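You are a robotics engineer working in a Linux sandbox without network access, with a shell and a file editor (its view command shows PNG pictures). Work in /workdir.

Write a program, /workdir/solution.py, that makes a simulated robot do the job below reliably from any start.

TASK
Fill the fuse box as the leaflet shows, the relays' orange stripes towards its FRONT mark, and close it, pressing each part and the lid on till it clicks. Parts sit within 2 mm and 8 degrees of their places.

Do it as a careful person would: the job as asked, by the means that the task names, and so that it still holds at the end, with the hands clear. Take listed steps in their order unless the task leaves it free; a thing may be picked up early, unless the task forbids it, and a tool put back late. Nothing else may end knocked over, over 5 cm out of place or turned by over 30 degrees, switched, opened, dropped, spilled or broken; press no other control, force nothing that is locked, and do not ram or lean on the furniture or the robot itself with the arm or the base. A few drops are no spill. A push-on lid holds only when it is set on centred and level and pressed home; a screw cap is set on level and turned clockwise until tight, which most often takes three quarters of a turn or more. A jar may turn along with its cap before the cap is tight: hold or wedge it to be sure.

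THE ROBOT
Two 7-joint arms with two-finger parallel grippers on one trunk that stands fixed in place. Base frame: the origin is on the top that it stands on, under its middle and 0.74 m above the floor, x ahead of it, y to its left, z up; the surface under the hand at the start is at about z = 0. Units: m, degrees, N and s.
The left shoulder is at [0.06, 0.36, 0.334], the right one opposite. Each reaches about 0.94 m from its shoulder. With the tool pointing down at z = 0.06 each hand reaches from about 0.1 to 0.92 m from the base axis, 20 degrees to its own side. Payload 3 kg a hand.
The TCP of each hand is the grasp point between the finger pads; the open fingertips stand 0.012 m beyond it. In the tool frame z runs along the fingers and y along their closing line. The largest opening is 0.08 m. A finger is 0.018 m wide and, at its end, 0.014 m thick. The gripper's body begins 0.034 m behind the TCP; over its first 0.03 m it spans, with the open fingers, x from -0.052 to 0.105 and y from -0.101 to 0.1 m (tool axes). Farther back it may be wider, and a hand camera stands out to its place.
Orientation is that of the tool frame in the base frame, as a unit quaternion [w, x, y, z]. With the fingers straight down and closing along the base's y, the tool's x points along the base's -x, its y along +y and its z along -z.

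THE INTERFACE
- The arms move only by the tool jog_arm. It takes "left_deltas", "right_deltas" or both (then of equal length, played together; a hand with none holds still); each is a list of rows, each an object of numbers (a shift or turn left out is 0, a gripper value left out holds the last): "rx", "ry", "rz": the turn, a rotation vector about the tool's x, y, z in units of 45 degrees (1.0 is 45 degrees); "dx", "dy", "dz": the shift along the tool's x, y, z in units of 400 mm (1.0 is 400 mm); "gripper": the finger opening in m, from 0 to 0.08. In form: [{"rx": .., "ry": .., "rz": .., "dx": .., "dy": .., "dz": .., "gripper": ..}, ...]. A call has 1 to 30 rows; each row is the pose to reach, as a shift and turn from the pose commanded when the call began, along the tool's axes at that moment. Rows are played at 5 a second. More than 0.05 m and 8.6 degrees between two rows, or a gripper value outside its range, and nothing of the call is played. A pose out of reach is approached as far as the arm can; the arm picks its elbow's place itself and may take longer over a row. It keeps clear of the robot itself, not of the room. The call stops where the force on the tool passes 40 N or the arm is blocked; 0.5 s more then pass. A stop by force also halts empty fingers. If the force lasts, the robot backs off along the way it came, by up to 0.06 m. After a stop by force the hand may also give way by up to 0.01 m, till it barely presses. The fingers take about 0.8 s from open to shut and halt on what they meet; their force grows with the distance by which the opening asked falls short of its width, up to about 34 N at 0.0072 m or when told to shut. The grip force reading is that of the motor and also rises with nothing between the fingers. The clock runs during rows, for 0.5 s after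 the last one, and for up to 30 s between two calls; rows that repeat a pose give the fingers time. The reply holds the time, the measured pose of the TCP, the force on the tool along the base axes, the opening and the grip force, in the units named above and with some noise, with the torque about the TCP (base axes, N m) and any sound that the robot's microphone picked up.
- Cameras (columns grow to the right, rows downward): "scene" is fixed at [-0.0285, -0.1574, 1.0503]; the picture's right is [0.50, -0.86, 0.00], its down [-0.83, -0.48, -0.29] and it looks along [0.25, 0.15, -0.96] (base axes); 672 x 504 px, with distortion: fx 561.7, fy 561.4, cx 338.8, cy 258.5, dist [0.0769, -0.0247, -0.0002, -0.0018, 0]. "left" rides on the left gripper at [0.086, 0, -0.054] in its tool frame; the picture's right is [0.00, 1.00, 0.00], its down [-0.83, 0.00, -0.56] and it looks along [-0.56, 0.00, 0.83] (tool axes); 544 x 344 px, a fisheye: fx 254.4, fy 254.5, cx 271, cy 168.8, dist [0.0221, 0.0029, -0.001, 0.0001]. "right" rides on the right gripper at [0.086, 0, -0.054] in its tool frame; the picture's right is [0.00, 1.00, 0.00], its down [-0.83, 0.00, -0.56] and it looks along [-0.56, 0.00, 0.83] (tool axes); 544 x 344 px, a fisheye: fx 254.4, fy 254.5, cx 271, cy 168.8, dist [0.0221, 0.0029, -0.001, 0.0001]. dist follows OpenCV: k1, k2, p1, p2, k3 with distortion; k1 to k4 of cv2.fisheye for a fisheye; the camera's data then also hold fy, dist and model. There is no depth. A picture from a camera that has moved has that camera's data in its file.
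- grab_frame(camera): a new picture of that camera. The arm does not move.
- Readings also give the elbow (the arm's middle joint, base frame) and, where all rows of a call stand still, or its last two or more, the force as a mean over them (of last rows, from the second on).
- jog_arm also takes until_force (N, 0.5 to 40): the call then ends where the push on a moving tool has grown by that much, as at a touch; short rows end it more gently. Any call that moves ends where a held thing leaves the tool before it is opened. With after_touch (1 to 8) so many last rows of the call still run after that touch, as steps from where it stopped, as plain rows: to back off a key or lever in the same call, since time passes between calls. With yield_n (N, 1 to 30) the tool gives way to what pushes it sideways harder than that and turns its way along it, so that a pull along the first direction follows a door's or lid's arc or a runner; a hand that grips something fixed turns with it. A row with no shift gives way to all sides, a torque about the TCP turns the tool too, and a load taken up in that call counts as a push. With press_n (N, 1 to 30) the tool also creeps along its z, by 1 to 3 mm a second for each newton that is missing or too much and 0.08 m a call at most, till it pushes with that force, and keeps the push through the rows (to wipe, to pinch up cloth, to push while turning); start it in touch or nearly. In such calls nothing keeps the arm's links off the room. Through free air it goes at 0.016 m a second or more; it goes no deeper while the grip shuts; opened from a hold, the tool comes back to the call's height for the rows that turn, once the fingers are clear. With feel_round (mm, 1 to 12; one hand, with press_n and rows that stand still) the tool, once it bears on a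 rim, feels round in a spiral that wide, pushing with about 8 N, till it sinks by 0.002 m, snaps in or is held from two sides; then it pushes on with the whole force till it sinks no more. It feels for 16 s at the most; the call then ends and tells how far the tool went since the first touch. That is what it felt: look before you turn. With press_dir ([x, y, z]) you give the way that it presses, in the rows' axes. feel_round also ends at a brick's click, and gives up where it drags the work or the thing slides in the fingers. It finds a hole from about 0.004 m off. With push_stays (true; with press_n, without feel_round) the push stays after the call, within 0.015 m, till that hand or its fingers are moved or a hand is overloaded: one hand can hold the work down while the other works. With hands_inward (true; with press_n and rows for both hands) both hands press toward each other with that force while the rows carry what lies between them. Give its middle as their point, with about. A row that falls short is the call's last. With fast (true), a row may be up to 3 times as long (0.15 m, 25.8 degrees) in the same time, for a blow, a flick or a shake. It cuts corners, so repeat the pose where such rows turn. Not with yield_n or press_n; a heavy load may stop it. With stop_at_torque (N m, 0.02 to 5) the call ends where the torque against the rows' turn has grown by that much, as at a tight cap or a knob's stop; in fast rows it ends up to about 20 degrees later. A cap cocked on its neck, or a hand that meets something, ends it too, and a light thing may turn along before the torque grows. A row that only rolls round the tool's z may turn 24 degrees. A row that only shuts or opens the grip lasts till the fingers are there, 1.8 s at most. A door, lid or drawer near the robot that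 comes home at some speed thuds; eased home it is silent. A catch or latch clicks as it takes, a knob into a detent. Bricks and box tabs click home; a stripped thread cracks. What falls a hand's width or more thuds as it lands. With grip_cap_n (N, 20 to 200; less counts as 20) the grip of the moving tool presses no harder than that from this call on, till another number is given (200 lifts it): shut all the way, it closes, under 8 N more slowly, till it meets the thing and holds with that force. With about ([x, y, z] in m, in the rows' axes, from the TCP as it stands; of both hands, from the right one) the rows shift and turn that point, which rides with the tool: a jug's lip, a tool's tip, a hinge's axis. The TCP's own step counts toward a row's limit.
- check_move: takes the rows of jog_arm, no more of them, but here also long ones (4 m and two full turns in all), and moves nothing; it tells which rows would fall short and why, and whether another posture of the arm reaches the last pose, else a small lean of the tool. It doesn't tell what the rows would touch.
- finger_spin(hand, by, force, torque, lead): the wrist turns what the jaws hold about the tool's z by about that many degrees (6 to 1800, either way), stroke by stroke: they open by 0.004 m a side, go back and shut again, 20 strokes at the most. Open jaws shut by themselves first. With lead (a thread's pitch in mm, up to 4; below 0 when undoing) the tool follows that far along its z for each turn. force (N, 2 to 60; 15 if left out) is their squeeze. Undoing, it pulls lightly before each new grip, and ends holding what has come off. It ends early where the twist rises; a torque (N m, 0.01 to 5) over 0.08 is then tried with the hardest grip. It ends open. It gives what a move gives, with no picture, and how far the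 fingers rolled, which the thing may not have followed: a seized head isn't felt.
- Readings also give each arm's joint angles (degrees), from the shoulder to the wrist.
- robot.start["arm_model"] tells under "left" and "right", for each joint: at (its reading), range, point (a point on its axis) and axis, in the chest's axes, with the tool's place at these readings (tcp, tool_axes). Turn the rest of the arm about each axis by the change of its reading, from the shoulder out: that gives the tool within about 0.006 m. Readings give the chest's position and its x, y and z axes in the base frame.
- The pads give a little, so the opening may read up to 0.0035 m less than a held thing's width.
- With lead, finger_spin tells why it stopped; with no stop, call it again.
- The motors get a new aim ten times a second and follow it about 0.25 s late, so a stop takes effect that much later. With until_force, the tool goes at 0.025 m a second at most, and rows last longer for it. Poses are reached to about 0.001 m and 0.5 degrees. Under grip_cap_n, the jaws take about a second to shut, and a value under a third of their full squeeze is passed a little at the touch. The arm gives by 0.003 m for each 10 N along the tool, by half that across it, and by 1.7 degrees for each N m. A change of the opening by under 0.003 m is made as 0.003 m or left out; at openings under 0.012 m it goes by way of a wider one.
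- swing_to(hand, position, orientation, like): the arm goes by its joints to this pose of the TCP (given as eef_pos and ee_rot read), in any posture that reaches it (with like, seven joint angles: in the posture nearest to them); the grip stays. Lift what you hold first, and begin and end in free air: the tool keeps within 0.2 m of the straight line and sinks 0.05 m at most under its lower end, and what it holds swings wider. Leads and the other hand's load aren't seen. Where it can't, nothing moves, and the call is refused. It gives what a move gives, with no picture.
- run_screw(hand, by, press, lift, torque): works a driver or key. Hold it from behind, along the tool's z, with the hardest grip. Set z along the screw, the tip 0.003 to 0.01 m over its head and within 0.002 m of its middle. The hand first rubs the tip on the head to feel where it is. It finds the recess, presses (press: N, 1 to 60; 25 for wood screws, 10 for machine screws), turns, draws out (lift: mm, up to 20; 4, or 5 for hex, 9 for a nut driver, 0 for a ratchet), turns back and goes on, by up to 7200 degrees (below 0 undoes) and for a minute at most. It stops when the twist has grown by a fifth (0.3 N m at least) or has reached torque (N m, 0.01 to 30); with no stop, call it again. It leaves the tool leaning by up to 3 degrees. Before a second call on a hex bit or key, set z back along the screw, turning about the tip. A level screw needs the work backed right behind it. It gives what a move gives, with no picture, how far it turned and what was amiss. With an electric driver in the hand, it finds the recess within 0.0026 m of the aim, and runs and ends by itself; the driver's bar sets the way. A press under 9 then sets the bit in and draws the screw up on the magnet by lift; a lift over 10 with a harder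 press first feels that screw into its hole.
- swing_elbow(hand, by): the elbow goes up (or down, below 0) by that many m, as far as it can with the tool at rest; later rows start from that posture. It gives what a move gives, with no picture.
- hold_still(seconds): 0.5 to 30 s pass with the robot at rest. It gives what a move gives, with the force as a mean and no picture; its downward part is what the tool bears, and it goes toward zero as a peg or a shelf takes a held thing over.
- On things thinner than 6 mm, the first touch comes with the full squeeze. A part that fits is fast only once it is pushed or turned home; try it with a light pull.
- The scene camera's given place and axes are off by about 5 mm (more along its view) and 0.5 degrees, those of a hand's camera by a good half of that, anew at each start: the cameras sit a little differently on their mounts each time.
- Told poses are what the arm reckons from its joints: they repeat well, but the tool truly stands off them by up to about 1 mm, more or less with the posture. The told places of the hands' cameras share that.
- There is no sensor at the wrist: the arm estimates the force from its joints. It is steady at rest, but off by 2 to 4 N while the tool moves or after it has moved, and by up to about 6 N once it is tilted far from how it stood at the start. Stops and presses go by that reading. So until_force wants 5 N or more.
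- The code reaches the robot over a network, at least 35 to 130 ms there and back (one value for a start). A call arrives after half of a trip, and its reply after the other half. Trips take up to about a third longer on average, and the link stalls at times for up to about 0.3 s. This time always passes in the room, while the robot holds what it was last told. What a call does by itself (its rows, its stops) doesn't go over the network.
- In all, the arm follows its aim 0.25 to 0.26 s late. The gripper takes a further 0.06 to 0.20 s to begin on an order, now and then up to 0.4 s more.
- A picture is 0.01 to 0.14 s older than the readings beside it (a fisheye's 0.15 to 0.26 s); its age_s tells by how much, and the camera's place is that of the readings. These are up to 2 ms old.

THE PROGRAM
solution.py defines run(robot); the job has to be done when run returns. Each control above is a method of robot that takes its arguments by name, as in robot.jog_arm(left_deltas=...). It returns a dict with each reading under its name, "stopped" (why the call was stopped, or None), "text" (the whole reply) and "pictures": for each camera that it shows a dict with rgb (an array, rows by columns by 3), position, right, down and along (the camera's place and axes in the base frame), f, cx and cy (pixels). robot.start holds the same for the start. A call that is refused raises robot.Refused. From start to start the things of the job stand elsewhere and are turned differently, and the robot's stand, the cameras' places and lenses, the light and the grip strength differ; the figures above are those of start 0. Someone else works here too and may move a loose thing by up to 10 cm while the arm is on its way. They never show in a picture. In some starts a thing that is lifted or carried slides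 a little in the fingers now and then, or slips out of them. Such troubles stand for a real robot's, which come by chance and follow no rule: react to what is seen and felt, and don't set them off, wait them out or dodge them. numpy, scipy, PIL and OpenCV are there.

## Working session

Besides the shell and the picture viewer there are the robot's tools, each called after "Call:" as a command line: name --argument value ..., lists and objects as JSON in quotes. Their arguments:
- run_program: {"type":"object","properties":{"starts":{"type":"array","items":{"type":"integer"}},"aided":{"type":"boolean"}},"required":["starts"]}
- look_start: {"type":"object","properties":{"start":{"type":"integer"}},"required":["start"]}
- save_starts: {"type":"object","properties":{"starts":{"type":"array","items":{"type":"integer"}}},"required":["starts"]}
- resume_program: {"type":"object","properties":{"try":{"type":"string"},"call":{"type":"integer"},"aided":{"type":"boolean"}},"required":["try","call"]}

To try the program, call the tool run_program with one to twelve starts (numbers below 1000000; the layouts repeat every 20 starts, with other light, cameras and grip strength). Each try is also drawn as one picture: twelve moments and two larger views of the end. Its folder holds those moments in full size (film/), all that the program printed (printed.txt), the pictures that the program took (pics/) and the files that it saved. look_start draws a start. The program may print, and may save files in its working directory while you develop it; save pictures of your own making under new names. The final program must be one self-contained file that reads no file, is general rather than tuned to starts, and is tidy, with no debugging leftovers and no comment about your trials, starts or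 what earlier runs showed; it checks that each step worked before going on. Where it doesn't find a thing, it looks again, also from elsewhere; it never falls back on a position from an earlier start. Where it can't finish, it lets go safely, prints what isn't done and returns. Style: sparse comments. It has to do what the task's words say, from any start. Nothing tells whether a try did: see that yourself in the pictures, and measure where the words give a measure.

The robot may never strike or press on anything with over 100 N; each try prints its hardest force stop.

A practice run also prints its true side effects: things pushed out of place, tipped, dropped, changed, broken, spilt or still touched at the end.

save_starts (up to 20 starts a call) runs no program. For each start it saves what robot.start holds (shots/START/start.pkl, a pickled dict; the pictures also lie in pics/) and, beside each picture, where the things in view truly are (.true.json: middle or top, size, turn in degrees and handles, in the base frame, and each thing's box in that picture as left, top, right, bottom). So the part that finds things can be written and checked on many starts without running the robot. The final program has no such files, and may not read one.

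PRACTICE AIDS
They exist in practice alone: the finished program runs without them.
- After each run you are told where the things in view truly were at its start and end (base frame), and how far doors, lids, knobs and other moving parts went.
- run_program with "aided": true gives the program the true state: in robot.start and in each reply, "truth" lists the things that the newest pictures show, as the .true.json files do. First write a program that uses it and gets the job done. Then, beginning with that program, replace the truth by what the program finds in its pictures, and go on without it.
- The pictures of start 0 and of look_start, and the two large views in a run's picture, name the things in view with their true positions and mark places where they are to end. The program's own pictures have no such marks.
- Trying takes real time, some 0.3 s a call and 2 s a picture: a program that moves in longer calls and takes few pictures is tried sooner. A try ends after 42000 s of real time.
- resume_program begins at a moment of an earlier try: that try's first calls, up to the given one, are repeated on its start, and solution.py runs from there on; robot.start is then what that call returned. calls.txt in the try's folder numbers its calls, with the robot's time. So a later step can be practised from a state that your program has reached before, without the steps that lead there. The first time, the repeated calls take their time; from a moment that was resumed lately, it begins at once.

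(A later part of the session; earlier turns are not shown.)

```bash
cd /workdir && cat src/c_parts.py src/d_arm.py
```

```text
# ---------------------------------------------------------------- colours

# Hue in degrees, least and most saturation.
TINTS = {"neutral": (90, 0, 0.02), "board": (172, 0.06, 0.09), "wood": (68, 0.07, 0.1),
         "pink": (10, 0.11, 0.3), "red": (34, 0.2, 1), "amber": (57, 0.16, 1),
         "yellow": (81, 0.19, 1), "green": (160, 0.19, 1), "blue": (249, 0.14, 1)}
LIGHT = ("neutral", "grey", "white", "label")
AMBER = ("amber", "orange", "brown", "brass")
LOOKALIKES = {**dict.fromkeys(LIGHT, LIGHT + ("black", "box")), **dict.fromkeys(AMBER, AMBER),
              **dict.fromkeys(("grey", "white"), LIGHT + ("black",)), "black": ("black", "box")}


def white_balance(views, kit):
    """The gains that take out a camera's colour cast, judged by the board on both sides of the box."""
    board = kit @ grid(range(-70, 215, 6), np.r_[-265:-125:6, 125:265:6], [BOARD_TOP]).reshape(-1, 3)
    box = [solid.placed(kit) for solid in BOX]
    seen = np.concatenate([sample(view.rgb, view.project(board[None]))[0, view.sees(board, box)] for view in views]) + 4
    return (0.29, 0.39, 0.32) / np.median(seen / seen.sum(1, keepdims=True), 0)


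def colour_maps(rgb, on_board, on_box):
    """For each colour, how much each pixel speaks for it, from -1 to 1."""
    def gap(chroma, name):
        hue, least, most = TINTS[name]
        turned = chroma * np.complex64(np.exp(-1j * np.radians(hue)))
        return np.abs(turned - np.clip(turned.real, least, most)) + (on_board & (name == "wood"))

    smooth = cv2.GaussianBlur(rgb, (0, 0), 0.7) + 4
    red, green, blue = np.moveaxis(smooth, -1, 0)
    chroma = 0.707 * (red - green) + 0.408j * (red + green - 2 * blue)
    total, value = smooth.sum(-1), smooth.max(-1)
    board, wood = (gap(chroma / total, name) < 0.03 for name in ("board", "wood"))
    ground = np.float32((board | wood) & (value > 0.5 * np.median(value))) + 1e-6
    lit = ground * value / (1 + 0.4 * wood)
    light = (cv2.blur(lit, (71, 71)) + 0.05 * lit.sum() / ground.sum()) / (cv2.blur(ground, (71, 71)) + 0.05)
    # Glare adds white but takes no colour away, so bright pixels are not scaled down.
    chroma /= np.where(on_board, np.minimum(total, 2.8 * light), total)
    gaps = {name: gap(chroma, name) for name in TINTS}
    best, second = np.partition(list(gaps.values()), 1, axis=0)[:2]
    maps = {name: np.tanh((np.where(g > best, best, second) - g) / 0.025) for name, g in gaps.items()}

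    if on_box.any():
        sheen = np.where(on_box, value, np.median(value[on_box])).clip(0, 255).astype(np.uint8)
        light = np.where(on_box, 3.6 * cv2.medianBlur(sheen, 101), light)

    def brighter(share):
        return np.tanh(np.log(value / light / share) / 0.25)

    maps["black"] = np.maximum(np.minimum(maps["neutral"], -brighter(0.7)),
                               np.minimum(np.maximum(maps["neutral"], maps["board"]), -brighter(0.35)))
    maps["grey"] = maps["white"] = np.minimum(maps["neutral"], brighter(0.4))
    maps["brown"] = np.minimum(maps["amber"], -brighter(1.4))
    maps["orange"] = np.minimum(maps["amber"], np.maximum(brighter(0.8), 0.4))
    maps["label"] = np.maximum(maps["neutral"], np.minimum(maps["board"], 0))
    maps["brass"] = np.maximum(np.maximum(maps["amber"], maps["yellow"]), -0.25)
    return {name: m.astype(np.float32) for name, m in maps.items()}


class Sight:
    """A view together with the known things that hide parts in it or look like them."""

    def __init__(self, view, things):
        self.view, self.maps = view, {}
        self.depth = np.full(view.grey.shape, 2000, np.float32)
        self.shows = np.full(view.grey.shape, -1)
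        self.things = list(things) + view.hand
        rays = view.all_rays
        for index, solid in enumerate(self.things):
            way, radius = solid.pose.p - view.pose.p, norm(solid.half)
            cone = np.sqrt(way @ way - radius ** 2) if way @ way > radius ** 2 else -np.inf
            near = np.nonzero(rays @ way > cone)
            depth = solid.entry(view.pose.p, rays[near])
            front = depth < self.depth[near]
            near = near[0][front], near[1][front]
            self.depth[near], self.shows[near] = depth[front], index
        self.depth[~view.covers(view.all_pixels)] = 0
        on_board = self.showing(lambda colour: colour not in ("wood", None))
        on_box = self.showing(lambda colour: colour == "box")
        self.colours = colour_maps(view.rgb, cv2.erode(on_board, np.ones((5, 5))) > 0, on_box > 0)

    def showing(self, test):
        return np.array([test(thing.colour) for thing in self.things] + [False], np.uint8)[self.shows]

    def evidence(self, colour):
        """Where a known thing explains the colour, it says nothing for a part."""
        if colour not in self.maps:
            alike = self.showing(lambda other: other is None or other in LOOKALIKES.get(colour, [colour]))
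            self.maps[colour] = np.minimum(self.colours[colour], 1 - cv2.dilate(alike, np.ones((3, 3))))
        return self.maps[colour]

    def look_up(self, points):
        pixels = self.view.project(points).astype(np.float32)
        depth = cv2.remap(self.depth, pixels[..., 0], pixels[..., 1], cv2.INTER_NEAREST)
        return pixels, norm(points - self.view.pose.p) < depth + 1.5


# ---------------------------------------------------------------- the parts
# Part frame: origin in the middle of the top face, z out of it, a relay's stripe towards -x.

class Kind:
    """A shape: body, pins and the mark on its top.

    The fingers take it bite deep. Less than entry above its place, it is inside its socket.
    """

    def __init__(self, name, size, bite, entry, mark, pins=(), depth=0, metal=None):
        self.name, self.size, self.bite, self.entry = name, np.array(size, float), bite, entry
        self.body = Solid.standing(0, 0, *size[:2], -size[2], 0)
        self.pins = [Solid.standing(*plan, -size[2] - depth, -size[2], metal) for plan in pins]
        self.corners = np.concatenate([solid.corners() for solid in [self.body] + self.pins])
        self.height = -self.corners[:, 2].min()
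        self.mark = Solid.standing(mark[0], 0, *mark[1:3], -0.01, 0.01, mark[3])
        self.keyed = mark[0] != 0
        body, mark = self.body.dots(np.cbrt(self.size.prod()) / 8), self.mark.dots(1.2)
        self.skins = [(None, body[self.mark.distance(body[:, :3]) > 0.5])]
        if self.mark.colour:
            self.skins.append((self.mark.colour, mark[mark[:, 5] > 0] * (1, 1, 1, 1, 1, 1, 2)))
        if self.pins:
            self.skins.append((metal, np.concatenate([pin.dots(pin.half.max() / 4) for pin in self.pins])))


CUBE = Kind("cube relay", (28, 28, 25), 9, 10, (-10.8, 3.4, 24.5, "amber"),
            [(-8.3, 0, 6.3, 0.8), (0, -8.3, 6.3, 0.8), (0, 8.3, 6.3, 0.8), (8.3, 0, 0.8, 6.3)], 11, "brass")
MICRO = Kind("micro relay", (22, 15, 25), 9, 10, (-7.8, 3, 11, "amber"),
             [(-6, -4.5, 4.8, 0.8), (-6, 4.5, 4.8, 0.8), (1.3, 0, 0.8, 6.3), (8, 0, 0.8, 6.3)], 11, "brass")
CARTRIDGE = Kind("cartridge fuse", (12, 14, 22), 8, 7.5, (0, 7.5, 11.5, "label"))
BLADE = Kind("blade fuse", (19, 5, 12), 6, 7, (0, 6, 4, None), [(x, 0, 5.2, 0.8) for x in (-4.6, 4.6)], 7, "neutral")
# The lid's handle is its body; the clear shell says nothing in a picture.
LID = Kind("lid", (14, 56, 15), 10.5, 2.5, (0, 1, 1, None), [(0, 0, 129, 223)], 25, "white")
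LID.skins = LID.skins[:1]

# The holders on the board: the kind that each takes, its outside, and the height of its floor.
HOLDERS = [(kind, Solid.standing(*spot, length, width, BOARD_TOP, top, "white"), floor)
           for kind, length, width, top, floor, spots in (
               (CUBE, 37, 37, 24.5, 13, product((-28, 42, 112), [235])),
               (MICRO, 29, 26.5, 24.5, 13, product((-28, 42, 112), [168])),
               (CARTRIDGE, 22.5, 24.5, 17, 12, ((127, -160), (127, -205), (127, -250), (177, -182), (177, -228))),
               (BLADE, 28, 14, 20.3, 13.5, product((-28, 47), (-152, -188, -224, -260))))
           for spot in spots]
FITTINGS = CRADLE + [holder for _, holder, _ in HOLDERS]


class Part:
    """A part, its place in the box's frame, and where it was last seen in the kit's frame."""

    def __init__(self, kind, colour, place):
        self.kind, self.colour, self.place = kind, colour, Pose(place)
        self.name, self.depth = f"{colour} {kind.name}", BOX_TOP + kind.height - place[2]
        self.pose, self.home, self.tried = None, False, []
        self.places = [self.place @ Pose(R=turn(Z, yaw)) for yaw in (0, 180)[:2 - kind.keyed]]

    def solids(self, pose):
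        return [self.kind.body.placed(pose, self.colour)] + [pin.placed(pose) for pin in self.kind.pins]

    def rate(self, p, R, sights, thin=1, marks=True):
        return agreement(self.kind, self.colour, p, R, sights, thin, marks)[0]

    def quality(self, pose, sights):
        """From -1 to 1, how well the pictures bear out this pose."""
        score, area = agreement(self.kind, self.colour, pose.p[None], pose.R[None], sights)
        return score[0] / (area[0] + 150)

    def right_way_round(self, pose, sights):
        """The pose turned about its z so that the stripe is where the pictures show it."""
        yaws = range(0, 360, 90 if self.kind is CUBE else 180 if self.kind.keyed else 360)
        poses = [pose @ Pose(R=turn(Z, yaw)) for yaw in yaws]
        scores = [self.quality(turned, sights) + 0.02 * (turned is poses[0]) for turned in poses]
        if len(poses) > 1: print("stripe", np.array(scores))
        return poses[np.argmax(scores)]

    def snap(self, pose, sights, leeway):
        kind = self.kind
        marked = [kind.mark] * bool(kind.mark.colour) + kind.pins * (not kind.keyed)
        ways = (np.array(leeway[:3]) > 0.5) * (sights[-1].view.pose.R.T[:2] @ pose.R)
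        starts = [pose] + [pose @ Pose(step * way / norm(way)) for way in ways for step in (-1.2, 1.2)]
        return max((snap([kind.body] + marked, start, sights, leeway) for start in starts), key=lambda f: f[0])[1]

    def fit(self, pose, sights, floors, spread, thin=1, marks=True):
        def rate(p, R):
            corners = self.kind.corners @ R.transpose(0, 2, 1) + p[:, None]
            sunk = floor_under(corners.mean(1), floors) - corners[..., 2].min(1)
            return self.rate(p, R, sights, thin, marks) - 40 * np.maximum(sunk, 0) ** 2

        return climb(rate, pose, spread, self.kind.body.pose.p)

    def settle(self, pose, sights, floors):
        return self.fit(pose, sights, floors, (2, 2, 1.2, 2, 2, 3), 2)


def leaflet_plan():
    """The parts in the leaflet's order; each row runs from the left to the right."""
    rows = ((CUBE, "black grey black", 41.5, (86.2, 42.2, -1.8), 63),
            (MICRO, "blue white blue", 41.5, (-37.8, -65.8, -93.8), 63),
            (CARTRIDGE, "green pink yellow blue red", 0.4, (86.4, 43.2, 0, -43.2, -86.4), 63),
            (BLADE, "red blue orange yellow red green brown blue", -37.5, np.arange(94.5, -95, -27), 58),
            (LID, "black", 0, [0], 83.5))
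    return [Part(kind, colour, (x, y, top))
            for kind, colours, x, ys, top in rows for colour, y in zip(colours.split(), ys)]


def agreement(kind, colour, p, R, sights, thin=1, marks=True):
    """For many poses: the picture area for the part less that against it, and their sum."""
    score, area = np.zeros((2, len(p)))
    for sight in sights:
        eye = np.einsum("bi,bij->bj", sight.view.pose.p - p, R)
        for shade, dots in kind.skins[:None if marks else 1]:
            dots = dots[::thin]
            rays = eye[:, None] - dots[:, :3]
            reach = norm(rays)
            weight = np.maximum((rays * dots[:, 3:6]).sum(-1), 0) * dots[:, 6] * thin * 250 ** 2 / reach ** 3
            if shade and dots[0, 2] < -1:
                weight *= np.isinf(kind.body.entry(dots[:, :3], rays))
            pixels, visible = sight.look_up(dots[:, :3] @ R.transpose(0, 2, 1) + p[:, None])
            weight *= visible
            evidence = weight * sample(sight.evidence(shade or colour), pixels)
            score += evidence.sum(1)
            area += np.abs(evidence).sum(1)
    return score, area


def climb(rate, pose, spread, centre, rounds=7):
    """Random search for the best-rated pose near a given one."""
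    rng, mean, spread = np.random.default_rng(0), np.zeros(6), np.array(spread, float)
    for _ in range(rounds):
        moves = mean + spread * rng.normal(size=(70, 6))
        moves[0] = mean
        R = turn(moves[:, 3:], 1) @ pose.R
        p = pose @ centre + moves[:, :3] - R @ centre
        scores = rate(p, R)
        elite = moves[np.argsort(-scores)[:10]]
        mean, spread = elite.mean(0), 0.45 * spread + 0.55 * elite.std(0)
    best = scores.argmax()
    return scores[best], Pose(p[best], R[best])


def outline(body, view):
    """Points on the visible edges of a cuboid, in its own frame, and the edges' directions."""
    eye, points, ways = body.pose.inv @ view.pose.p, [np.zeros((0, 3))], [np.zeros((0, 3))]
    for way in np.eye(3):
        for corner in grid(*[(0,) if along else (-1, 1) for along in way]).reshape(-1, 3):
            if np.any(eye * corner > body.half) and (body.half[2] > 0.1 or corner[2] > 0):
                ends = view.project(body.pose @ ((corner + [way, -way]) * body.half))
                count = int(min(norm(ends[0] - ends[1]) / 5, 12))
                shares = (np.arange(count) + 0.5) / max(count, 1) * 1.7 - 0.85
                points.append((corner + shares[:, None] * way) * body.half)
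                ways.append(np.tile(way, (count, 1)))
    return np.concatenate(points), np.concatenate(ways)


def find_edges(view, points, ways, reach):
    """The nearest strong edge across each point: its pixel, its normal and its weight."""
    pixels = view.project(points)
    along = view.project(points + 0.1 * ways) - pixels
    along /= norm(along)[:, None]
    across, steps = along[:, ::-1] * (1, -1), np.arange(-reach - 1, reach + 1.01, 0.25)
    strip = (pixels[:, None, None] + steps[:, None, None] * across[:, None, None]
             + np.arange(-2, 3)[:, None] * along[:, None, None])
    light = (sample(view.rgb, strip, cv2.INTER_CUBIC).mean(2).clip(0) + 6) ** 1.6
    profile = light / (3 * light.mean(1, keepdims=True) ** 0.7)
    slope, steps = norm(profile[:, 6:] - profile[:, :-6]), steps[4:-4]
    before, here, after = slope[:, :-2], slope[:, 1:-1], slope[:, 2:]
    strength = (here > before) * (here >= after) * here * np.exp(-(steps / reach) ** 2)
    shifts = steps + 0.125 * (before - after) / np.minimum(before - 2 * here + after, -1e-6)
    shift = np.clip(shifts[np.arange(len(points)), strength.argmax(1)], -reach, reach)
    return pixels + shift[:, None] * across, across, np.minimum(strength.max(1), 1)


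def snap(solids, pose, sights, leeway):
    """Refine a pose by laying the edges of its cuboids on those in the pictures; gives a score too."""
    move = np.zeros(6)
    for reach in (3, 2, 1.5):
        edges, now = [], pose.nudged(move)
        for sight, solid in product(sights, solids):
< truncated lines 276-279 >
...t.look_up((now @ points)[None])[1][0]
                if solid is not solids[0]:
                    rays = now.inv @ sight.view.pose.p - points
                    visible &= np.isinf(solids[0].entry(points + 0.002 * rays, rays))
                pixels, across, weight = find_edges(sight.view, now @ points, ways @ now.R.T, reach)
                edges.append((sight.view, points, pixels, across * (weight * visible)[:, None]))

        def misses(v):
            at = pose.nudged(v)
            return np.concatenate([((view.project(at @ points) - pixels) * across).sum(1)
                                   for view, points, pixels, across in edges])

        for _ in range(4):
            off = misses(move)
            slopes = np.array([misses(move + 0.01 * step) - off for step in np.eye(6)]) / 0.01
            trust, stiff = 1 / (0.25 + (2 * off / reach) ** 2), 1 / np.square(leeway)
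            move -= np.linalg.solve(slopes * trust @ slopes.T + np.diag(stiff), slopes * trust @ off + stiff * move)
    weights = np.concatenate([norm(across) for *_, across in edges])
    return weights @ np.exp(-(misses(move) / (weights + 1e-9)) ** 2), pose.nudged(move)


# ---------------------------------------------------------------- searching

def floor_under(points, floors):
    """The height of the highest of the level solids under each point."""
    tops = [np.where(np.all(np.abs(s.pose.inv @ points)[..., :2] < s.half[:2], -1), s.pose.p[2] + s.half[2], 0)
            for s in floors]
    return np.max(tops, 0)


def laid_flat(kind, pose, floors):
    """The nearest pose in which the part lies flat on the floor under it."""
    up, middle = pose.R[2], pose @ kind.body.pose.p
    axis = np.sign(up) * (np.abs(up) == np.abs(up).max())
    R = Rotation.align_vectors([Z], [pose.R @ axis])[0].as_matrix() @ pose.R
    flat = Pose(middle - R @ kind.body.pose.p, R)
    return flat + Z * (floor_under(middle, floors) - (flat @ kind.corners)[:, 2].min())


def likely_spots(part, sights, floors, middle, reach):
    """Where several pictures agree on the part's colour."""
    plan = middle * (1, 1, 0) + grid(*[np.arange(-r, r + 1, 2) for r in reach], [0])[:, :, 0]
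    plan[..., 2] = floor_under(plan, floors)
    kind, layers = part.kind, []
    for height in (kind.size.min() / 2, kind.height - kind.size[2] / 2):
        total, count = np.zeros((2,) + plan.shape[:2])
        for sight in sights:
            pixels, visible = sight.look_up(plan + height * Z)
            weight = visible * (200 / norm(plan - sight.view.pose.p)) ** 2
            total += weight * sample(sight.evidence(part.colour), pixels)
            count += weight
        layers.append(cv2.GaussianBlur(np.maximum(total / (count + 0.7), 0), (0, 0), kind.size.mean() / 8))
    votes, spots = np.max(layers, 0), []
    while len(spots) < 4 and votes.max() > 0.1:
        spots.append(plan.reshape(-1, 3)[votes.argmax()])
        votes[norm(plan[..., :2] - spots[-1][:2]) < kind.size.max()] = 0
    return spots


def nearest(sights, point, count=6):
    seeing = [sight for sight in sights if sight.view.sees(point[None])[0]]
    return sorted(seeing, key=lambda sight: norm(sight.view.pose.p - point))[:count]


def resting_pose(part, sights, floors, spot):
    """The score and pose of the part at rest near a spot: the shape decides, then the marks."""
    kind, found = part.kind, []
    offsets = np.arange(-2, 3) * kind.size.max() / 7
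    trials = grid(offsets, offsets, [0, 6, 12.5], np.arange(0, 180, 15)).reshape(-1, 4)
    for attitude in (np.eye(3), turn(X, 180), turn(X, 90), turn(Y, 90)):
        R = turn(trials[:, 3:] * Z, 1) @ attitude
        p = (spot + trials[:, :3] - R @ kind.body.pose.p) * (1, 1, 0)
        p[:, 2] = floor_under(p + R @ kind.body.pose.p, floors) + trials[:, 2] - (kind.corners @ attitude[2]).min()
        best = part.rate(p, R, sights, 6, marks=False).argmax()
        found.append(part.fit(Pose(p[best], R[best]), sights, floors, (2, 2, 1.5, 3, 3, 7), 3, marks=False))
    return best_lookalike(part, max(found, key=lambda f: f[0])[1], sights, floors)


def best_lookalike(part, pose, sights, floors):
    """Of the poses that fill about the same space as this one, the best with its score."""
    kind, centre, found = part.kind, part.kind.body.pose, []
    for R in Rotation.create_group("O").as_matrix().round():
        twin = not kind.keyed and R[:, 0] @ (4, 2, 1) < 0
        if not twin and np.abs(np.abs(R) @ kind.size - kind.size).max() < 3.5:
            found.append(pose @ centre @ Pose(R=R) @ centre.inv)
    scores = part.rate(np.array([f.p for f in found]), np.array([f.R for f in found]), sights)
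    return max((part.settle(found[i], sights, floors) for i in np.argsort(-scores)[:6]), key=lambda f: f[0])


# ---------------------------------------------------------------- the arms

GIVE, SPRAWL = 0.33, 0.1  # mm per newton that a pressing hand yields upwards, and away from its shoulder


class Chain:
    """Kinematics of one arm, for many poses at once."""
    REST = np.radians([0, -10, 0, 135, 0, 55, 0])
    MARGIN = np.radians([[25, 20, 25, 45, 25, 45, 35], [25, 20, 25, 16, 25, 25, 35]])

    def __init__(self, start, side):
        model = start["arm_model"][side]
        chest = Pose(np.multiply(start["chest position"], 1000), np.transpose(start["chest axes"]))
        self.zero, self.limits = np.radians(model["at"]), np.radians(model["range"]).T
        self.points = chest @ np.multiply(model["point"], 1000)
        self.axes = np.array(model["axis"]) @ chest.R.T
        self.tool = told_pose(start, side)

    def forward(self, q):
        R, t = np.tile(np.eye(3), (len(q), 1, 1)), np.zeros((len(q), 3))
        points, axes = [], []
        for point, axis, angle in zip(self.points, self.axes, (q - self.zero).T):
            points.append(R @ point + t)
            axes.append(R @ axis)
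            R = R @ Rotation.from_rotvec(angle[:, None] * axis).as_matrix()
            t = points[-1] - R @ point
        return R @ self.tool.p + t, R @ self.tool.R, np.stack(points, 1), np.stack(axes, 1)

    def crowding(self, q):
        low, high = self.limits[0] + self.MARGIN[0], self.limits[1] - self.MARGIN[1]
        return np.minimum(q - low, 0) / self.MARGIN[0] + np.maximum(q - high, 0) / self.MARGIN[1]

    def solve(self, poses):
        """Elbow-up joint angles for each pose and their strain, inf where out of reach."""
        p, R = np.array([g.p for g in poses]), np.array([g.R for g in poses])
        q = np.tile(self.REST, (len(poses), 1))
        wrist = p + WRIST * R[:, :, 2] - self.points[0]
        q[:, 0] = np.arctan2(wrist[:, 1], wrist[:, 0]) * self.axes[0, 2]
        rest = self.forward(q)[1].transpose(0, 2, 1) @ R
        q[:, 6] = (np.arctan2(rest[:, 1, 0] - rest[:, 0, 1], rest[:, 0, 0] + rest[:, 1, 1])
                   * (self.axes[6] @ self.tool.R[:, 2]))
        roll = self.limits[:, 6].mean()
        for count in range(45):
            at, facing, points, axes = self.forward(q)
            spin = Rotation.from_matrix(R @ facing.transpose(0, 2, 1)).as_rotvec()
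            error = np.c_[p - at, 300 * spin][..., None]
            J = np.concatenate([np.cross(axes, at[:, None] - points), 300 * axes], 2)
            inverse = J @ np.linalg.inv(J.transpose(0, 2, 1) @ J + 100 * np.eye(6))
            ease = (-0.25 * self.crowding(q) - q * (0, 0, 0.3, 0, 0.06, 0, 0))[..., None] * (count < 38)
            step = (ease + inverse @ (error - J.transpose(0, 2, 1) @ ease))[..., 0]
            q += step / np.maximum(np.abs(step).max(1, keepdims=True) / 0.35, 1)
            q[:, :6] = np.clip(q[:, :6], *self.limits[:, :6])
            q[:, 6] = (q[:, 6] - roll + np.pi) % (2 * np.pi) + roll - np.pi
        crowding = np.abs(self.crowding(q))
        strain = (crowding ** 2).sum(1) + 0.3 * q[:, 2] ** 2
        return q, np.where((norm(error[..., 0]) < 1) & (crowding.max(1) < 0.8), strain, np.inf)


def told_pose(reading, side):
    w, *xyz = reading[side + "_ee_rot"]
    return Pose(np.multiply(reading[side + "_eef_pos"], 1000), Rotation.from_quat([*xyz, w]).as_matrix())


def along(path, pace):
    """Poses a row apart on a chain of poses, easing into and out of a long way."""
    ends = np.cumsum([0] + [max(np.divide(a.gap(b), (pace, 7))) + 1e-6 for a, b in zip(path, path[1:])])
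    count = int(ends[-1]) + 1
    shares = np.linspace(0, 1, count + 1)[1:]
    if count > 1 and (pace > 20 or path[0].gap(path[-1])[1] > 15):
        shares = np.r_[0.3 / count, np.linspace(0, 1, count + 2)[1:-1], 1 - 0.2 / count, 1]
    spots = np.interp(shares * ends[-1], ends, range(len(path))) * (1 - 1e-9)
    return [path[int(spot)].towards(path[int(spot) + 1], spot % 1) for spot in spots]


class Link:
    """The robot with its newest readings, and whether a click has been heard."""

    def __init__(self, robot):
        self.robot, self.reading, self.clicked = robot, robot.start, False

    def call(self, name, **arguments):
        try:
            reply = getattr(self.robot, name)(**arguments)
        except self.robot.Refused as refusal:
            raise Setback(f"{name} was refused: {refusal}") from None
        if "left_eef_pos" in reply:
            self.reading = reply
        heard = [line for line in reply["text"].splitlines() if line.startswith("heard")]
        self.clicked |= any("snap" in line or "click" in line for line in heard)
        if "left the tool" in (reply.get("stopped") or ""):
            raise Slipped("a part slipped out of the fingers")
        return reply


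class Arm:
    """One arm. Its poses are in the common frame: the told pose plus a calibrated bias."""

    def __init__(self, link, side):
        self.link, self.side = link, side
        self.chain = Chain(link.reading, side)
        self.bias, self.mount, self.gains = np.zeros(3), CAMERA, 1
        self.aim = self.pose
        self.home = Pose((535, self.chain.points[0, 1], 430), DOWN)

    def read(self, name):
        return np.array(self.link.reading[f"{self.side}_{name}"])

    @property
    def pose(self):
        return told_pose(self.link.reading, self.side) + self.bias

    @property
    def opening(self):
        return 1000 * float(self.read("gripper_width"))

    @property
    def joints(self):
        return np.radians(self.read("joint angles"))

    @property
    def force(self):
        return self.read("wrist_force")

    def shift_bias(self, shift):
        self.bias, self.aim = self.bias + shift, self.aim + shift

    def rows(self, poses, grip=None):
        rows, last = [], 0
        for pose, opening in zip(poses, np.broadcast_to(grip, len(poses))):
            step = self.aim.inv @ pose
            spin = turn_of(step.R)
            last = spin if norm(spin - last) < 180 else spin - 360 * spin / norm(spin)
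            rows.append(dict(zip(("dx", "dy", "dz", "rx", "ry", "rz"), np.r_[step.p / 400, last / 45].tolist())))
            if opening is not None:
                rows[-1]["gripper"] = float(np.clip(opening, 0, 80)) / 1000
        return rows

    def play(self, poses, grip=None, **options):
        """Play one row for each pose; tells whether the call was stopped."""
        reply = self.link.call("jog_arm", **{self.side + "_deltas": self.rows(poses, grip)}, **options)
        off, skew = self.pose.gap(poses[-1])
        adrift = (off > 2.2 or skew > 1.2) and norm(self.force) < 5
        self.aim = self.pose if reply["stopped"] or adrift else poses[-1]
        return bool(reply["stopped"])

    def move(self, goal, pace=35, grip=None, via=()):
        """Go through free air."""
        for path in (via, ()):
            poses = along([self.aim, *path, goal], pace) + [goal]
            for first in range(0, len(poses), 30):
                if self.play(poses[first:first + 30], grip):
                    raise Setback(f"the {self.side} hand was stopped on its way")
            off, skew = self.pose.gap(goal)
            if off < 2.2 and skew < 1.2:
                return
        if off > 4 or skew > 2:
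            raise Setback(f"the {self.side} hand fell short")

    def reaches(self, poses):
        reply = self.link.call("check_move", **{self.side + "_deltas": self.rows(poses)})
        return "fall short" not in reply["text"]

    def raise_elbow(self, slack=55):
        """Bring the elbow back up if it has drifted sideways."""
        upright = self.chain.forward(self.chain.solve([self.aim])[0])[2][0, 3]
        if norm(self.chain.forward(self.joints[None])[2][0, 3] - upright) > slack:
            self.link.call("swing_elbow", hand=self.side, by=0.3)

    def grip(self, opening):
        self.play([self.aim] * 2, opening)

    def touch(self, goal, force=5):
        """Creep towards a pose; tells whether something was met."""
        return self.play(along([self.aim, goal], max(1.5, self.aim.gap(goal)[0] / 25)), until_force=force)

    def over(self, pose):
        return (self.pose.p - pose.p)[2]

    def braced(self, pose, force):
        """What to aim at in the plane so that the hand stays over the pose while it pushes."""
        outwards = (self.aim.p - self.chain.points[0]) * (1, 1, 0)
        return pose + -SPRAWL * max(force - 4, 0) * outwards / norm(outwards) + (self.aim.p - pose.p) * Z

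    def push(self, pose, force):
        """Push down on a spot; harder than a press can, by aiming as deep as the arm gives under that force."""
        if force <= 30:
            return self.press([pose] * 6, force)
        goal = self.braced(pose, force) + (self.pose.p - self.aim.p - GIVE * force) * Z
        self.play(along([self.aim, goal], 1) + [goal] * 2)

    def press(self, poses, force):
        """Push straight down with a force, or pull with a negative one, while following the poses in the plane."""
        poses = [self.braced(pose, force) for pose in poses]
        self.link.call("jog_arm", **{self.side + "_deltas": self.rows(poses)},
                       press_n=abs(force), press_dir=(-np.sign(force) * Z @ self.aim.R).tolist())
        self.aim = poses[-1] + (self.pose.p - poses[-1].p - GIVE * force) * Z

    def rest_on(self, spot):
        """Sink over a spot until something bears a light push; gives the height there."""
        for _ in range(3):
            self.press([spot] * int(np.clip(self.over(spot) / 2.5 + 4, 4, 20)), 7.5)
            if self.force[2] > 5:
                break
        return self.over(spot)

    def wiggle(self, spot, force, radius):
        """Press while going round in a small circle."""
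        self.press([spot + radius * turn(Z, angle) @ X for angle in range(0, 540, 45)] + [spot] * 3, force)

    def look(self):
        time.sleep(0.4)  # the picture lags behind the readings
        picture = self.link.call("grab_frame", camera=self.side)["pictures"][self.side]
        axes = Rotation.from_matrix(np.transpose([picture[k] for k in ("right", "down", "along")]))
        return View(picture, Pose(self.pose.p, axes.as_matrix() @ CAMERA.R.T), self.mount, self.opening, self.gains)
```

```bash
cd /workdir && cat src/e_job.py src/f_plan.py
```

```text
# ---------------------------------------------------------------- moving about

CRUISE = 76
ROBOT = [Solid.standing(45, 0, 100, 100, 0, 900)] + [
    solid for y in (-360, 360)
    for solid in (Post.standing(60, y, 202, 202, 0, 420), Solid.standing(55, y, 160, 240, 220, 420))]


@cache
def hand_points(opening):
    return np.concatenate([s.skin(3) for s in fingers(opening)] + [s.skin(14) for s in PALM])


def standing_off(tool):
    """The pose from which the hand comes down to a grasp."""
    return tool @ Pose(-Z * max(45, CRUISE - 4 + TIP - tool.p[2]))


class Bench:
    """Both arms at the kit: calibration, and travel that keeps clear of what stands there."""

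    def __init__(self, robot):
        self.link = Link(robot)
        self.arms = [Arm(self.link, side) for side in ("right", "left")]
        self.kit = self.box = None
        self.room, self.parts, self.lettering = [], [], Lettering()

    def other(self, arm):
        return self.arms[arm is self.arms[0]]

    def where(self, part):
        return self.box @ part.place if part.home else self.kit @ part.pose

    def obstacles(self, but=None, gone=()):
        if not self.kit:
            return ROBOT
        solids = [s.placed(self.kit) for s in [BOARD] + FITTINGS]
        solids += [s.placed(self.box) for s in BOX] + self.room + ROBOT
        parts = [part for part in self.parts if part.pose and part not in (but, *gone)]
        return sum([part.solids(self.where(part)) for part in parts], solids)

    def off_walls(self, points, radius=85):
        return np.all([wall.distance(points) > radius for wall in self.room], 0)

    def ease(self, arm, poses):
        """Joint angles and strain for each pose; the strain is inf where the arm can't take it."""
        q, strain = arm.chain.solve(poses)
        p, R, joints, _ = arm.chain.forward(q)
        shoulder = arm.chain.points[0]
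        # An elbow that leans back may drift outwards.
        drifted = shoulder + np.outer(np.sin(np.maximum(-q[:, 1], 0)), 225 * Y * np.sign(shoulder[1]))
        past_other = norm((joints[:, 5] - self.other(arm).chain.points[0])[:, :2]) > 192
        clear = (past_other & self.off_walls(joints[:, 2], 120) & self.off_walls(drifted, 120)
                 & self.off_walls(joints[:, 5]) & self.off_walls(p + WRIST * R[:, :, 2]))
        return q, np.where(clear, strain, np.inf)

    def toil(self, arm, poses):
        """The strain of working at each pose; more where the hand can't stand over it, or is near a shoulder."""
        over = [pose + max(110 - pose.p[2], 0) * Z for pose in poses]
        low, high = self.ease(arm, poses + over)[1].reshape(2, -1)
        palm = np.concatenate([solid.skin(35) for solid in PALM])
        points = np.array([standing_off(pose) @ palm for pose in poses])
        room = np.min([solid.distance(points).min(1) for solid in ROBOT], 0)
        return low + 2 * np.isinf(high) + np.where(room > 0, np.maximum(1 - room / 40, 0), np.inf)

    def upright(self, x, y, z, yaw):
        return self.kit @ Pose((x, y, z), turn(Z, yaw) @ DOWN)

    def travel(self, arm, goal, load=(), grip=None):
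        """Go up, across and down, turning the way round that the joints allow."""
        hand = hand_points(round(max(arm.opening, grip or 0)))
        points = np.concatenate([hand] + [solid.skin(4) for solid in load])
        solids, shares = self.obstacles(), np.linspace(0, 1, 15)[:, None]

        def raised(pose, floor=CRUISE):
            return pose + max(0, floor - (pose @ points)[:, 2].min()) * Z

        def free_path(start, end):
            arc, R = arm.chain.forward(arm.joints + shares * (arm.chain.solve([end])[0] - arm.joints))[:2]
            line = start.p + shares * (end.p - start.p)
            # On a long straight way the hand passes near its shoulder, and the elbow leans far back.
            ways = (arc, line) if start.gap(end)[0] > 280 else (line, arc)
            bows = [line + bow * np.sin(np.pi * shares) * X for bow in (-70, 70)]
            margin = min(clearance(solids, pose @ points, 5) for pose in (start, end)) - 1
            for places, floor in product((*ways, *bows), (CRUISE - 10, CRUISE + 50)):
                path = [raised(Pose(*spot), floor) for spot in zip(places, R)][1:-1]
                if (all(clearance(solids, pose @ points) > margin for pose in path)
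                        and np.isfinite(self.ease(arm, path)[1][2:-2]).all() and arm.reaches(path + [end])):
                    return path

        if clearance(solids, goal @ hand) < -1:
            raise Setback(f"no room for the {arm.side} hand")
        if raised(arm.aim).gap(arm.aim)[0] > 1:
            arm.move(raised(arm.aim))
        arm.raise_elbow()
        end = raised(goal)
        path = free_path(arm.aim, end)
        if not path and (goal is arm.home or arm.aim.gap(arm.home)[0] < 10):
            raise Setback(f"no free way for the {arm.side} hand")
        if not path:
            self.travel(arm, arm.home, load)
            return self.travel(arm, goal, load, grip)
        # On the way home the elbow comes to lean back, and must not do so sideways.
        while goal is arm.home and arm.aim.gap(end)[0] > 280 and len(path) > 5:
            arm.move(path[4], via=path[:4])
            arm.raise_elbow(slack=25)
            path = path[5:]
        arm.move(end, grip=grip, via=path)
        if end.gap(goal)[0] > 1:
            arm.move(goal, 22)

    def take_turn(self, arm):
        idle = self.other(arm)
        if idle.pose.gap(idle.home)[0] > 10:
            self.travel(idle, idle.home)

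    def look_from(self, arm, pose, grip=80):
        self.take_turn(arm)
        self.travel(arm, pose, grip=grip)
        return arm.look()

    def strain(self, arm, poses, opening=80):
        """How awkward each pose is for this arm; inf where it is out of reach or blocked."""
        solids, points = self.obstacles(), hand_points(opening)
        return np.array([s if np.isfinite(s) and clearance(solids, pose @ points) > 6 else np.inf
                         for s, pose in zip(self.ease(arm, poses)[1], poses)])

    def easiest(self, poses):
        """The first of the poses that an arm takes with ease, and that arm; None where there is none."""
        strain = np.array([self.strain(arm, poses) for arm in self.arms]).T
        return next(((self.arms[s.argmin()], pose) for s, pose in zip(strain, poses) if s.min() < 1), None)

    def register(self):
        """Find the box, then calibrate each hand's height and camera on it."""
        for arm in self.arms:
            arm.raise_elbow()
            arm.move(arm.home, via=[arm.aim + (400 - arm.aim.p[2]) * Z])
        scout = self.arms[0]
        for x, y in ((360, 0), (400, -140), (400, 140), (470, 0)):
            view = self.look_from(scout, Pose((x, y, 260), turn(Y, 25) @ DOWN))
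            kit, count = fit_labels(view, find_box(view))
            if count >= 8:
                break
        else:
            raise Setback("the fuse box is not in sight")
        self.kit = self.box = levelled(kit)
        self.room = [s.placed(self.kit) for s in ROOM]
        for arm in self.arms:
            arm.home += (self.kit.p[0] + 315 - arm.home.p[0]) * X
        for arm in self.arms:
            self.calibrate(arm, first=arm is scout)

    def calibrate(self, arm, first):
        away = -np.sign(arm.home.p[1])
        self.take_turn(arm)
        spots = [self.upright(0, y * away, BOX_TOP + TIP, yaw * away) for y in (21, 65) for yaw in (0, 45, 90)]
        spot = spots[np.argmin(self.strain(arm, [spot + 14 * Z for spot in spots], 0).round(1))]
        self.travel(arm, spot + 14 * Z, grip=0)
        if not arm.touch(spot + -10 * Z) or arm.pose.gap(spot)[0] > 9:
            raise Setback("the box's top is not where it was seen")
        arm.shift_bias((spot.p - arm.pose.p) * Z)
        views = []
        for yaw, z in ((0, 135), (45, 165), (90, 145), (165, 135), (-70, 150)):
            poses = [self.upright(x, y * away, z, yaw * away) for x in (0, 25) for y in (0, 40, -40)]
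            strain = self.strain(arm, poses).round(1)
            if strain.min() < 1.5:
                views.append(self.look_from(arm, poses[strain.argmin()]))
        kit, arm.mount = fit_mount(views, self.kit, CAMERA)
        arm.gains = white_balance(views, kit)
        if first:
            self.kit = self.box = kit
        for view in views:
            view.set_pose(view.tool, arm.mount)
            self.lettering.learn(view, kit)
        arm.shift_bias(self.kit.p - kit.p)


# ---------------------------------------------------------------- planning grasps

PASS_BITE, RUN_UP, LEANS = 5.5, 130, (0, 15, 30)
PAD = grid((-9, 9), [0], (-8, TIP)).reshape(-1, 3)
STAGES = grid(range(-50, 220, 25), range(-240, 240, 25), [0]).reshape(-1, 3)


class Grasp:
    """The tool's pose in a part's frame, the part's width between the pads, and what speaks against it."""

    def __init__(self, tool, width, cost=0):
        self.tool, self.width, self.cost = tool, width, cost

    def opening(self, gap):
        return max(round(self.width + 2 * gap), 12)


@cache
def top_grasps(kind, bite, lean=0):
    """Ways to take a part by its top, with the tool upright or leaning away from its camera."""
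    tool = Pose((lean / 4.6 - 9, 0, bite + lean / 30), turn(Y, lean)) @ Pose((9, 0, -TIP))
    return [Grasp(Pose(R=turn(Z, yaw) @ DOWN) @ tool, width, 4 / np.sqrt(bite * min(length, 18)) + lean / 50)
            for yaws, (length, width) in (((0, 180), kind.size[:2]), ((90, -90), kind.size[1::-1]))
            for yaw in yaws if width < 40]


@cache
def side_grasps(kind, up):
    """Ways to take a part from above however it lies: a list for each attitude of the tool, firmest first."""
    up, found = np.array(up), []
    down, foot = -np.sign(up) * (np.abs(up) == np.abs(up).max()), (kind.corners @ up).min()
    for across, sign, tilt in product(np.eye(3), (1, -1), (0, 15, -15, 30, -30)):
        if abs(up @ across) > 0.3:
            continue
        size = np.where(across * Z, kind.height, kind.size)
        ticks = [[0] if along else np.arange(0.25 - half, half, 0.5) for along, half in zip(across, kind.body.half)]
        face = kind.body.pose @ grid(*ticks).reshape(-1, 3)
        ahead = turn(across, tilt) @ down
        R, alike = np.c_[np.cross(sign * across, ahead), sign * across, ahead], []
        for offset, height in product(np.arange(-16, 16.1, 0.8), (0.8, 3.5, 7, 10, 13.5)):
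            tool = Pose(offset * R[:, 0] - Z * size / 2, R)
            tool += down * ((tool @ PAD @ up).min() - foot - height)
            x, _, z = (tool.inv @ face).T
            area = np.sum((np.abs(x) < 8.5) & (z < TIP - 0.7) & (z > -8)) / 4
            cost = 4 / np.sqrt(np.clip(area, 1, 150)) + abs(tilt) / 150 + abs(offset) / 100
            if area >= max(14, len(face) / 32):
                alike.append(Grasp(tool, size @ across, cost + 0.4 * across[2] + 0.1 * (height < 2)))
        found.append(sorted(alike, key=lambda grasp: grasp.cost))
    return found


@cache
def giving_grasps(kind, up, taking):
    """Those of the side grasps that leave the top free for a second hand."""
    taker = taking.tool @ hand_points(taking.opening(3))

    def has_room(grasp):
        hand = fingers(grasp.width) + fingers(grasp.opening(3)) + PALM
        return clearance(hand, grasp.tool.inv @ taker) > 1

    low = [[grasp for grasp in alike if (grasp.tool @ PAD)[:, 2].max() < -PASS_BITE - 1.2]
           for alike in side_grasps(kind, up)]
    return [list(filter(has_room, alike)) for alike in low if any(map(has_room, alike[::5] + alike[-1:]))]


def fingertips_on(point, R):
    """The tool's pose with its closed fingertips on a point: flat, or by their lower edge where it leans."""
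    edge = -9 * np.sign(R[2, 0]) * (abs(R[2, 0]) > 0.1)
    return Pose(point - R @ (edge, 0, TIP), R)


def higher(solids, level):
    return [solid for solid in solids if solid.corners()[:, 2].max() > level + 0.5]


def stands(pose):
    return pose.R[2, 2] > 0.87


def up_in(pose):
    return tuple(pose.R[2].round(2) + 0)


@dataclass
class Plan:
    """An arm takes the part to its socket, to the other hand, or to a goal in the kit's frame."""
    action: str
    cost: float
    arm: Arm
    grasp: Grasp
    gap: float
    goal: Pose = None
    taking: Grasp = None
    meeting: Pose = None


def cheapest(plans, limit=np.inf):
    return min((plan for plan in plans if plan.cost < limit), key=lambda plan: plan.cost, default=None)


class Planner(Bench):
    """Chooses who takes a part and how: straight to its socket, by way of the other hand, or aside first."""

    def finger_gap(self, pose, grasp, solids):
        """The widest gap beside the part with which the hand comes down freely; 0 where it can't."""
        tool = pose @ grasp.tool
        for gap in (4, 2.5, 1.5):
            points = hand_points(grasp.opening(gap))
            if all(clearance(solids, (tool + rise * Z) @ points) > 0.6 for rise in (0, 6)):
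                return gap
        return 0

    def free_grasps(self, part, pose, attitudes, solids):
        """For each attitude of the tool and each arm: the best free grasp, its gap and its cost."""
        pose = self.kit @ pose
        for alike in filter(None, attitudes):
            strain = [self.toil(arm, [pose @ alike[0].tool])[0] for arm in self.arms]
            free = ((grasp, gap) for grasp in alike if (gap := self.finger_gap(pose, grasp, solids)))
            if min(strain) < 3 and (best := min(islice(free, 5), key=lambda f: f[0].cost + 0.5 / f[1], default=None)):
                grasp, gap = best
                yield from ((arm, grasp, gap, s + 2 * grasp.cost + 1 / gap + part.tried.count((arm, grasp)) / 2)
                            for arm, s in zip(self.arms, strain) if s < 3)

    def socket_option(self, part, arm, grasp):
        """The strain and the part's place for the easier way round in which it fits its socket."""
        goals, solids = [self.box @ place for place in part.places], self.obstacles(but=part)
        strain = self.toil(arm, [goal @ grasp.tool for goal in goals]) + (0, 0.3)[:len(goals)]
        strain += [0 if self.finger_gap(goal, grasp, solids) > 2 else np.inf for goal in goals]
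        return strain.min(), part.places[strain.argmin()]

    def fitting_grasp(self, part, arm, tool):
        """Of the top grasps that close the same way as this tool, the best for the socket, with its strain."""
        grasps = [max(top_grasps(part.kind, part.kind.bite, lean), key=lambda grasp: grasp.tool.R[:, 1] @ tool.R[:, 1])
                  for lean in LEANS]
        strain = [self.socket_option(part, arm, grasp)[0] + 2 * grasp.cost for grasp in grasps]
        return min(strain), grasps[np.argmin(strain)]

    @cache
    def meeting(self, giver, giving, taking):
        """The strain and the part's pose at which both hands hold it most easily."""
        apart = (giving.tool.R - taking.tool.R)[:, 2] * np.sign(giver.home.p[1])
        facing = Rotation.align_vectors([-Y], [apart])[0].as_matrix()
        poses = [Pose((x, 0, z), turn(Z, yaw) @ turn(X, lean) @ turn(Y, roll) @ facing)
                 for x, z in ((380, 300), (450, 360), (self.kit.p[0] + 270, 340)) for roll in range(0, 360, 20)
                 for yaw, lean in ((0, 0), (20, 0), (-20, 0), (0, 20), (0, -20))]
        hands = (giver, giving), (self.other(giver), taking)
        strain = sum(share * self.ease(arm, [pose @ grasp.tool @ Pose(-back * Z) for pose in poses])[1]
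                     for arm, grasp in hands for back, share in ((0, 1), (RUN_UP, 0.2)))
        for index in np.argsort(strain)[:20]:
            points = np.concatenate([poses[index] @ grasp.tool @ (hand_points(20) - back * Z)
                                     for _, grasp in hands for back in (0, RUN_UP)])
            if clearance(self.room + ROBOT, points) > 15:
                return strain[index], poses[index]
        return np.inf, None

    def direct_plans(self, part, pose, solids, leans):
        attitudes = [[grasp] for lean in leans for grasp in top_grasps(part.kind, part.kind.bite, lean)]
        for arm, grasp, gap, cost in self.free_grasps(part, pose, attitudes if stands(pose) else [], solids):
            yield Plan("fit", cost + self.socket_option(part, arm, grasp)[0], arm, grasp, gap)

    def pass_plans(self, part, pose, solids):
        for taking in top_grasps(part.kind, PASS_BITE):
            onward = cache(lambda arm: self.fitting_grasp(part, self.other(arm), taking.tool)[0])
            attitudes = giving_grasps(part.kind, up_in(pose), taking)
            for arm, grasp, gap, cost in self.free_grasps(part, pose, attitudes, solids):
                if onward(arm) < 3.5:
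                    strain, meeting = self.meeting(arm, grasp, taking)
                    yield Plan("pass", cost + strain + onward(arm), arm, grasp, gap, taking=taking, meeting=meeting)

    def plan_fitting(self, part, pose, solids):
        """The best way from this pose into the socket, or None."""
        return (cheapest(self.direct_plans(part, pose, solids, LEANS[:1]), 3)
                or cheapest(self.direct_plans(part, pose, solids, LEANS), 5)
                or cheapest(self.pass_plans(part, pose, solids), 7.5))

    def free_poses(self, part, pose, solids):
        """Poses like this one, but on the freest spots of the board, each with a cost."""
        flat = laid_flat(part.kind, pose + -(pose @ part.kind.body.pose.p), [BOARD])
        standing = higher(solids, BOARD_TOP)
        room = [clearance(standing, self.kit @ (spot + [BOARD_TOP * Z]), 40) for spot in STAGES]
        return [(Pose(STAGES[i], turn(Z, yaw)) @ flat, (40 - room[i]) / 15)
                for i in np.argsort(room)[:-25:-1] for yaw in range(0, 360, 30)]

    def plan_aside(self, part, now, later):
        """A way to lift the part to a free spot from which it can be fitted later, or None."""
        kind, plans = part.kind, []
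        goals = self.free_poses(part, part.pose, later)
        grasps = self.free_grasps(part, part.pose, side_grasps(kind, up_in(part.pose)), now)
        for arm, grasp, gap, cost in sorted(grasps, key=lambda g: g[3])[:3]:
            strain = self.toil(arm, [self.kit @ goal @ grasp.tool for goal, _ in goals])
            plans += [Plan("aside", cost + s + more, arm, grasp, gap, goal)
                      for (goal, more), s in zip(goals, strain) if s < 2]
        up = up_in(goals[0][0])
        onward = top_grasps(kind, kind.bite) if stands(goals[0][0]) else [
            alike[0] for taking in top_grasps(kind, PASS_BITE) for alike in giving_grasps(kind, up, taking)]
        roomy = (plan for plan in sorted(plans, key=lambda plan: plan.cost)
                 if self.finger_gap(self.kit @ plan.goal, plan.grasp, later) > 2
                 and any(self.finger_gap(self.kit @ plan.goal, grasp, later) > 2 for grasp in onward))
        workable = (replace(plan, cost=plan.cost + following.cost) for plan in islice(roomy, 40)
                    if (following := self.plan_fitting(part, plan.goal, later)))
        return cheapest(islice(workable, 5))

    def drag_shifts(self, part, solids):
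        """Free straight ways along its floor that leave the part easier to take, the best first."""
        skin = np.concatenate([solid.skin(2) for solid in part.solids(part.pose)])
        middle = part.pose @ part.kind.body.pose.p
        shifts = [0 * X] + [length * turn(Z, angle) @ X for angle in range(0, 360, 15) for length in (10, 16, 24, 34, 50)]

        def room(shift):
            return clearance(solids, self.kit @ (skin + shift), 17)

        def access(grasp):
            tools = [self.kit @ (part.pose @ grasp.tool + shift) for shift in shifts]
            toil = np.min([self.toil(arm, tools) for arm in self.arms], 0)
            return [clearance(solids, tool @ hand_points(grasp.opening(3)), 5) for tool in tools] - 4 * toil.clip(0, 3)

        grasps = [alike[0] for alike in side_grasps(part.kind, up_in(part.pose)) if alike]
        worth, ranked = list(map(room, shifts)) + np.max([access(grasp) for grasp in grasps] or [0], 0), []
        for shift, gain in zip(shifts, worth - worth[0]):
            if gain > 2 and floor_under(middle + 1.5 * shift, [BOARD]) == floor_under(middle, [BOARD]):
                leeway = min(room(shift * share) for share in np.arange(3, norm(shift), 2) / norm(shift))
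                if leeway > min(room(0) - 0.1, 1):
                    ranked.append((gain + 4 * min(leeway, 2.5) - norm(shift) / 6, shift))
        return [shift for _, shift in sorted(ranked, key=lambda entry: -entry[0])]

    def plan_drag(self, part, solids):
        """A way to draw the part out of a tight spot under the closed fingertips, or None."""
        pose = self.kit @ part.pose
        heights = (pose @ part.kind.corners)[:, 2]
        top, solids = np.r_[(pose @ part.kind.body.pose.p)[:2], heights.max()], higher(solids, heights.min() + 2)
        offsets = sorted(grid(*[range(-8, 9, 2)] * 2, [0]).reshape(-1, 3), key=norm)[:49]

        def ways(shift, margin):
            for lean, yaw in product((0, 20, -20), range(0, 360, 15)):
                tool = fingertips_on(top, self.kit.R @ turn(Z, yaw) @ DOWN @ turn(Y, lean))
                for offset in offsets:
                    path = [tool + self.kit.R @ (offset + shift * share) for share in np.linspace(0, 1, 5)]
                    if all(clearance(solids, spot @ hand_points(0), 3) > margin for spot in path):
                        cost, grasp = abs(lean) / 25 + norm(offset) / 6, Grasp(pose.inv @ path[0], 0)
                        yield from (Plan("drag", cost + self.toil(arm, path).max(), arm, grasp, 0, part.pose + shift)
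                                    for arm in self.arms)
                        break

        choices = product((1.5, 0.7), self.drag_shifts(part, solids)[:6])
        return next(filter(None, (cheapest(ways(shift, margin), 5) for margin, shift in choices)), None)
```

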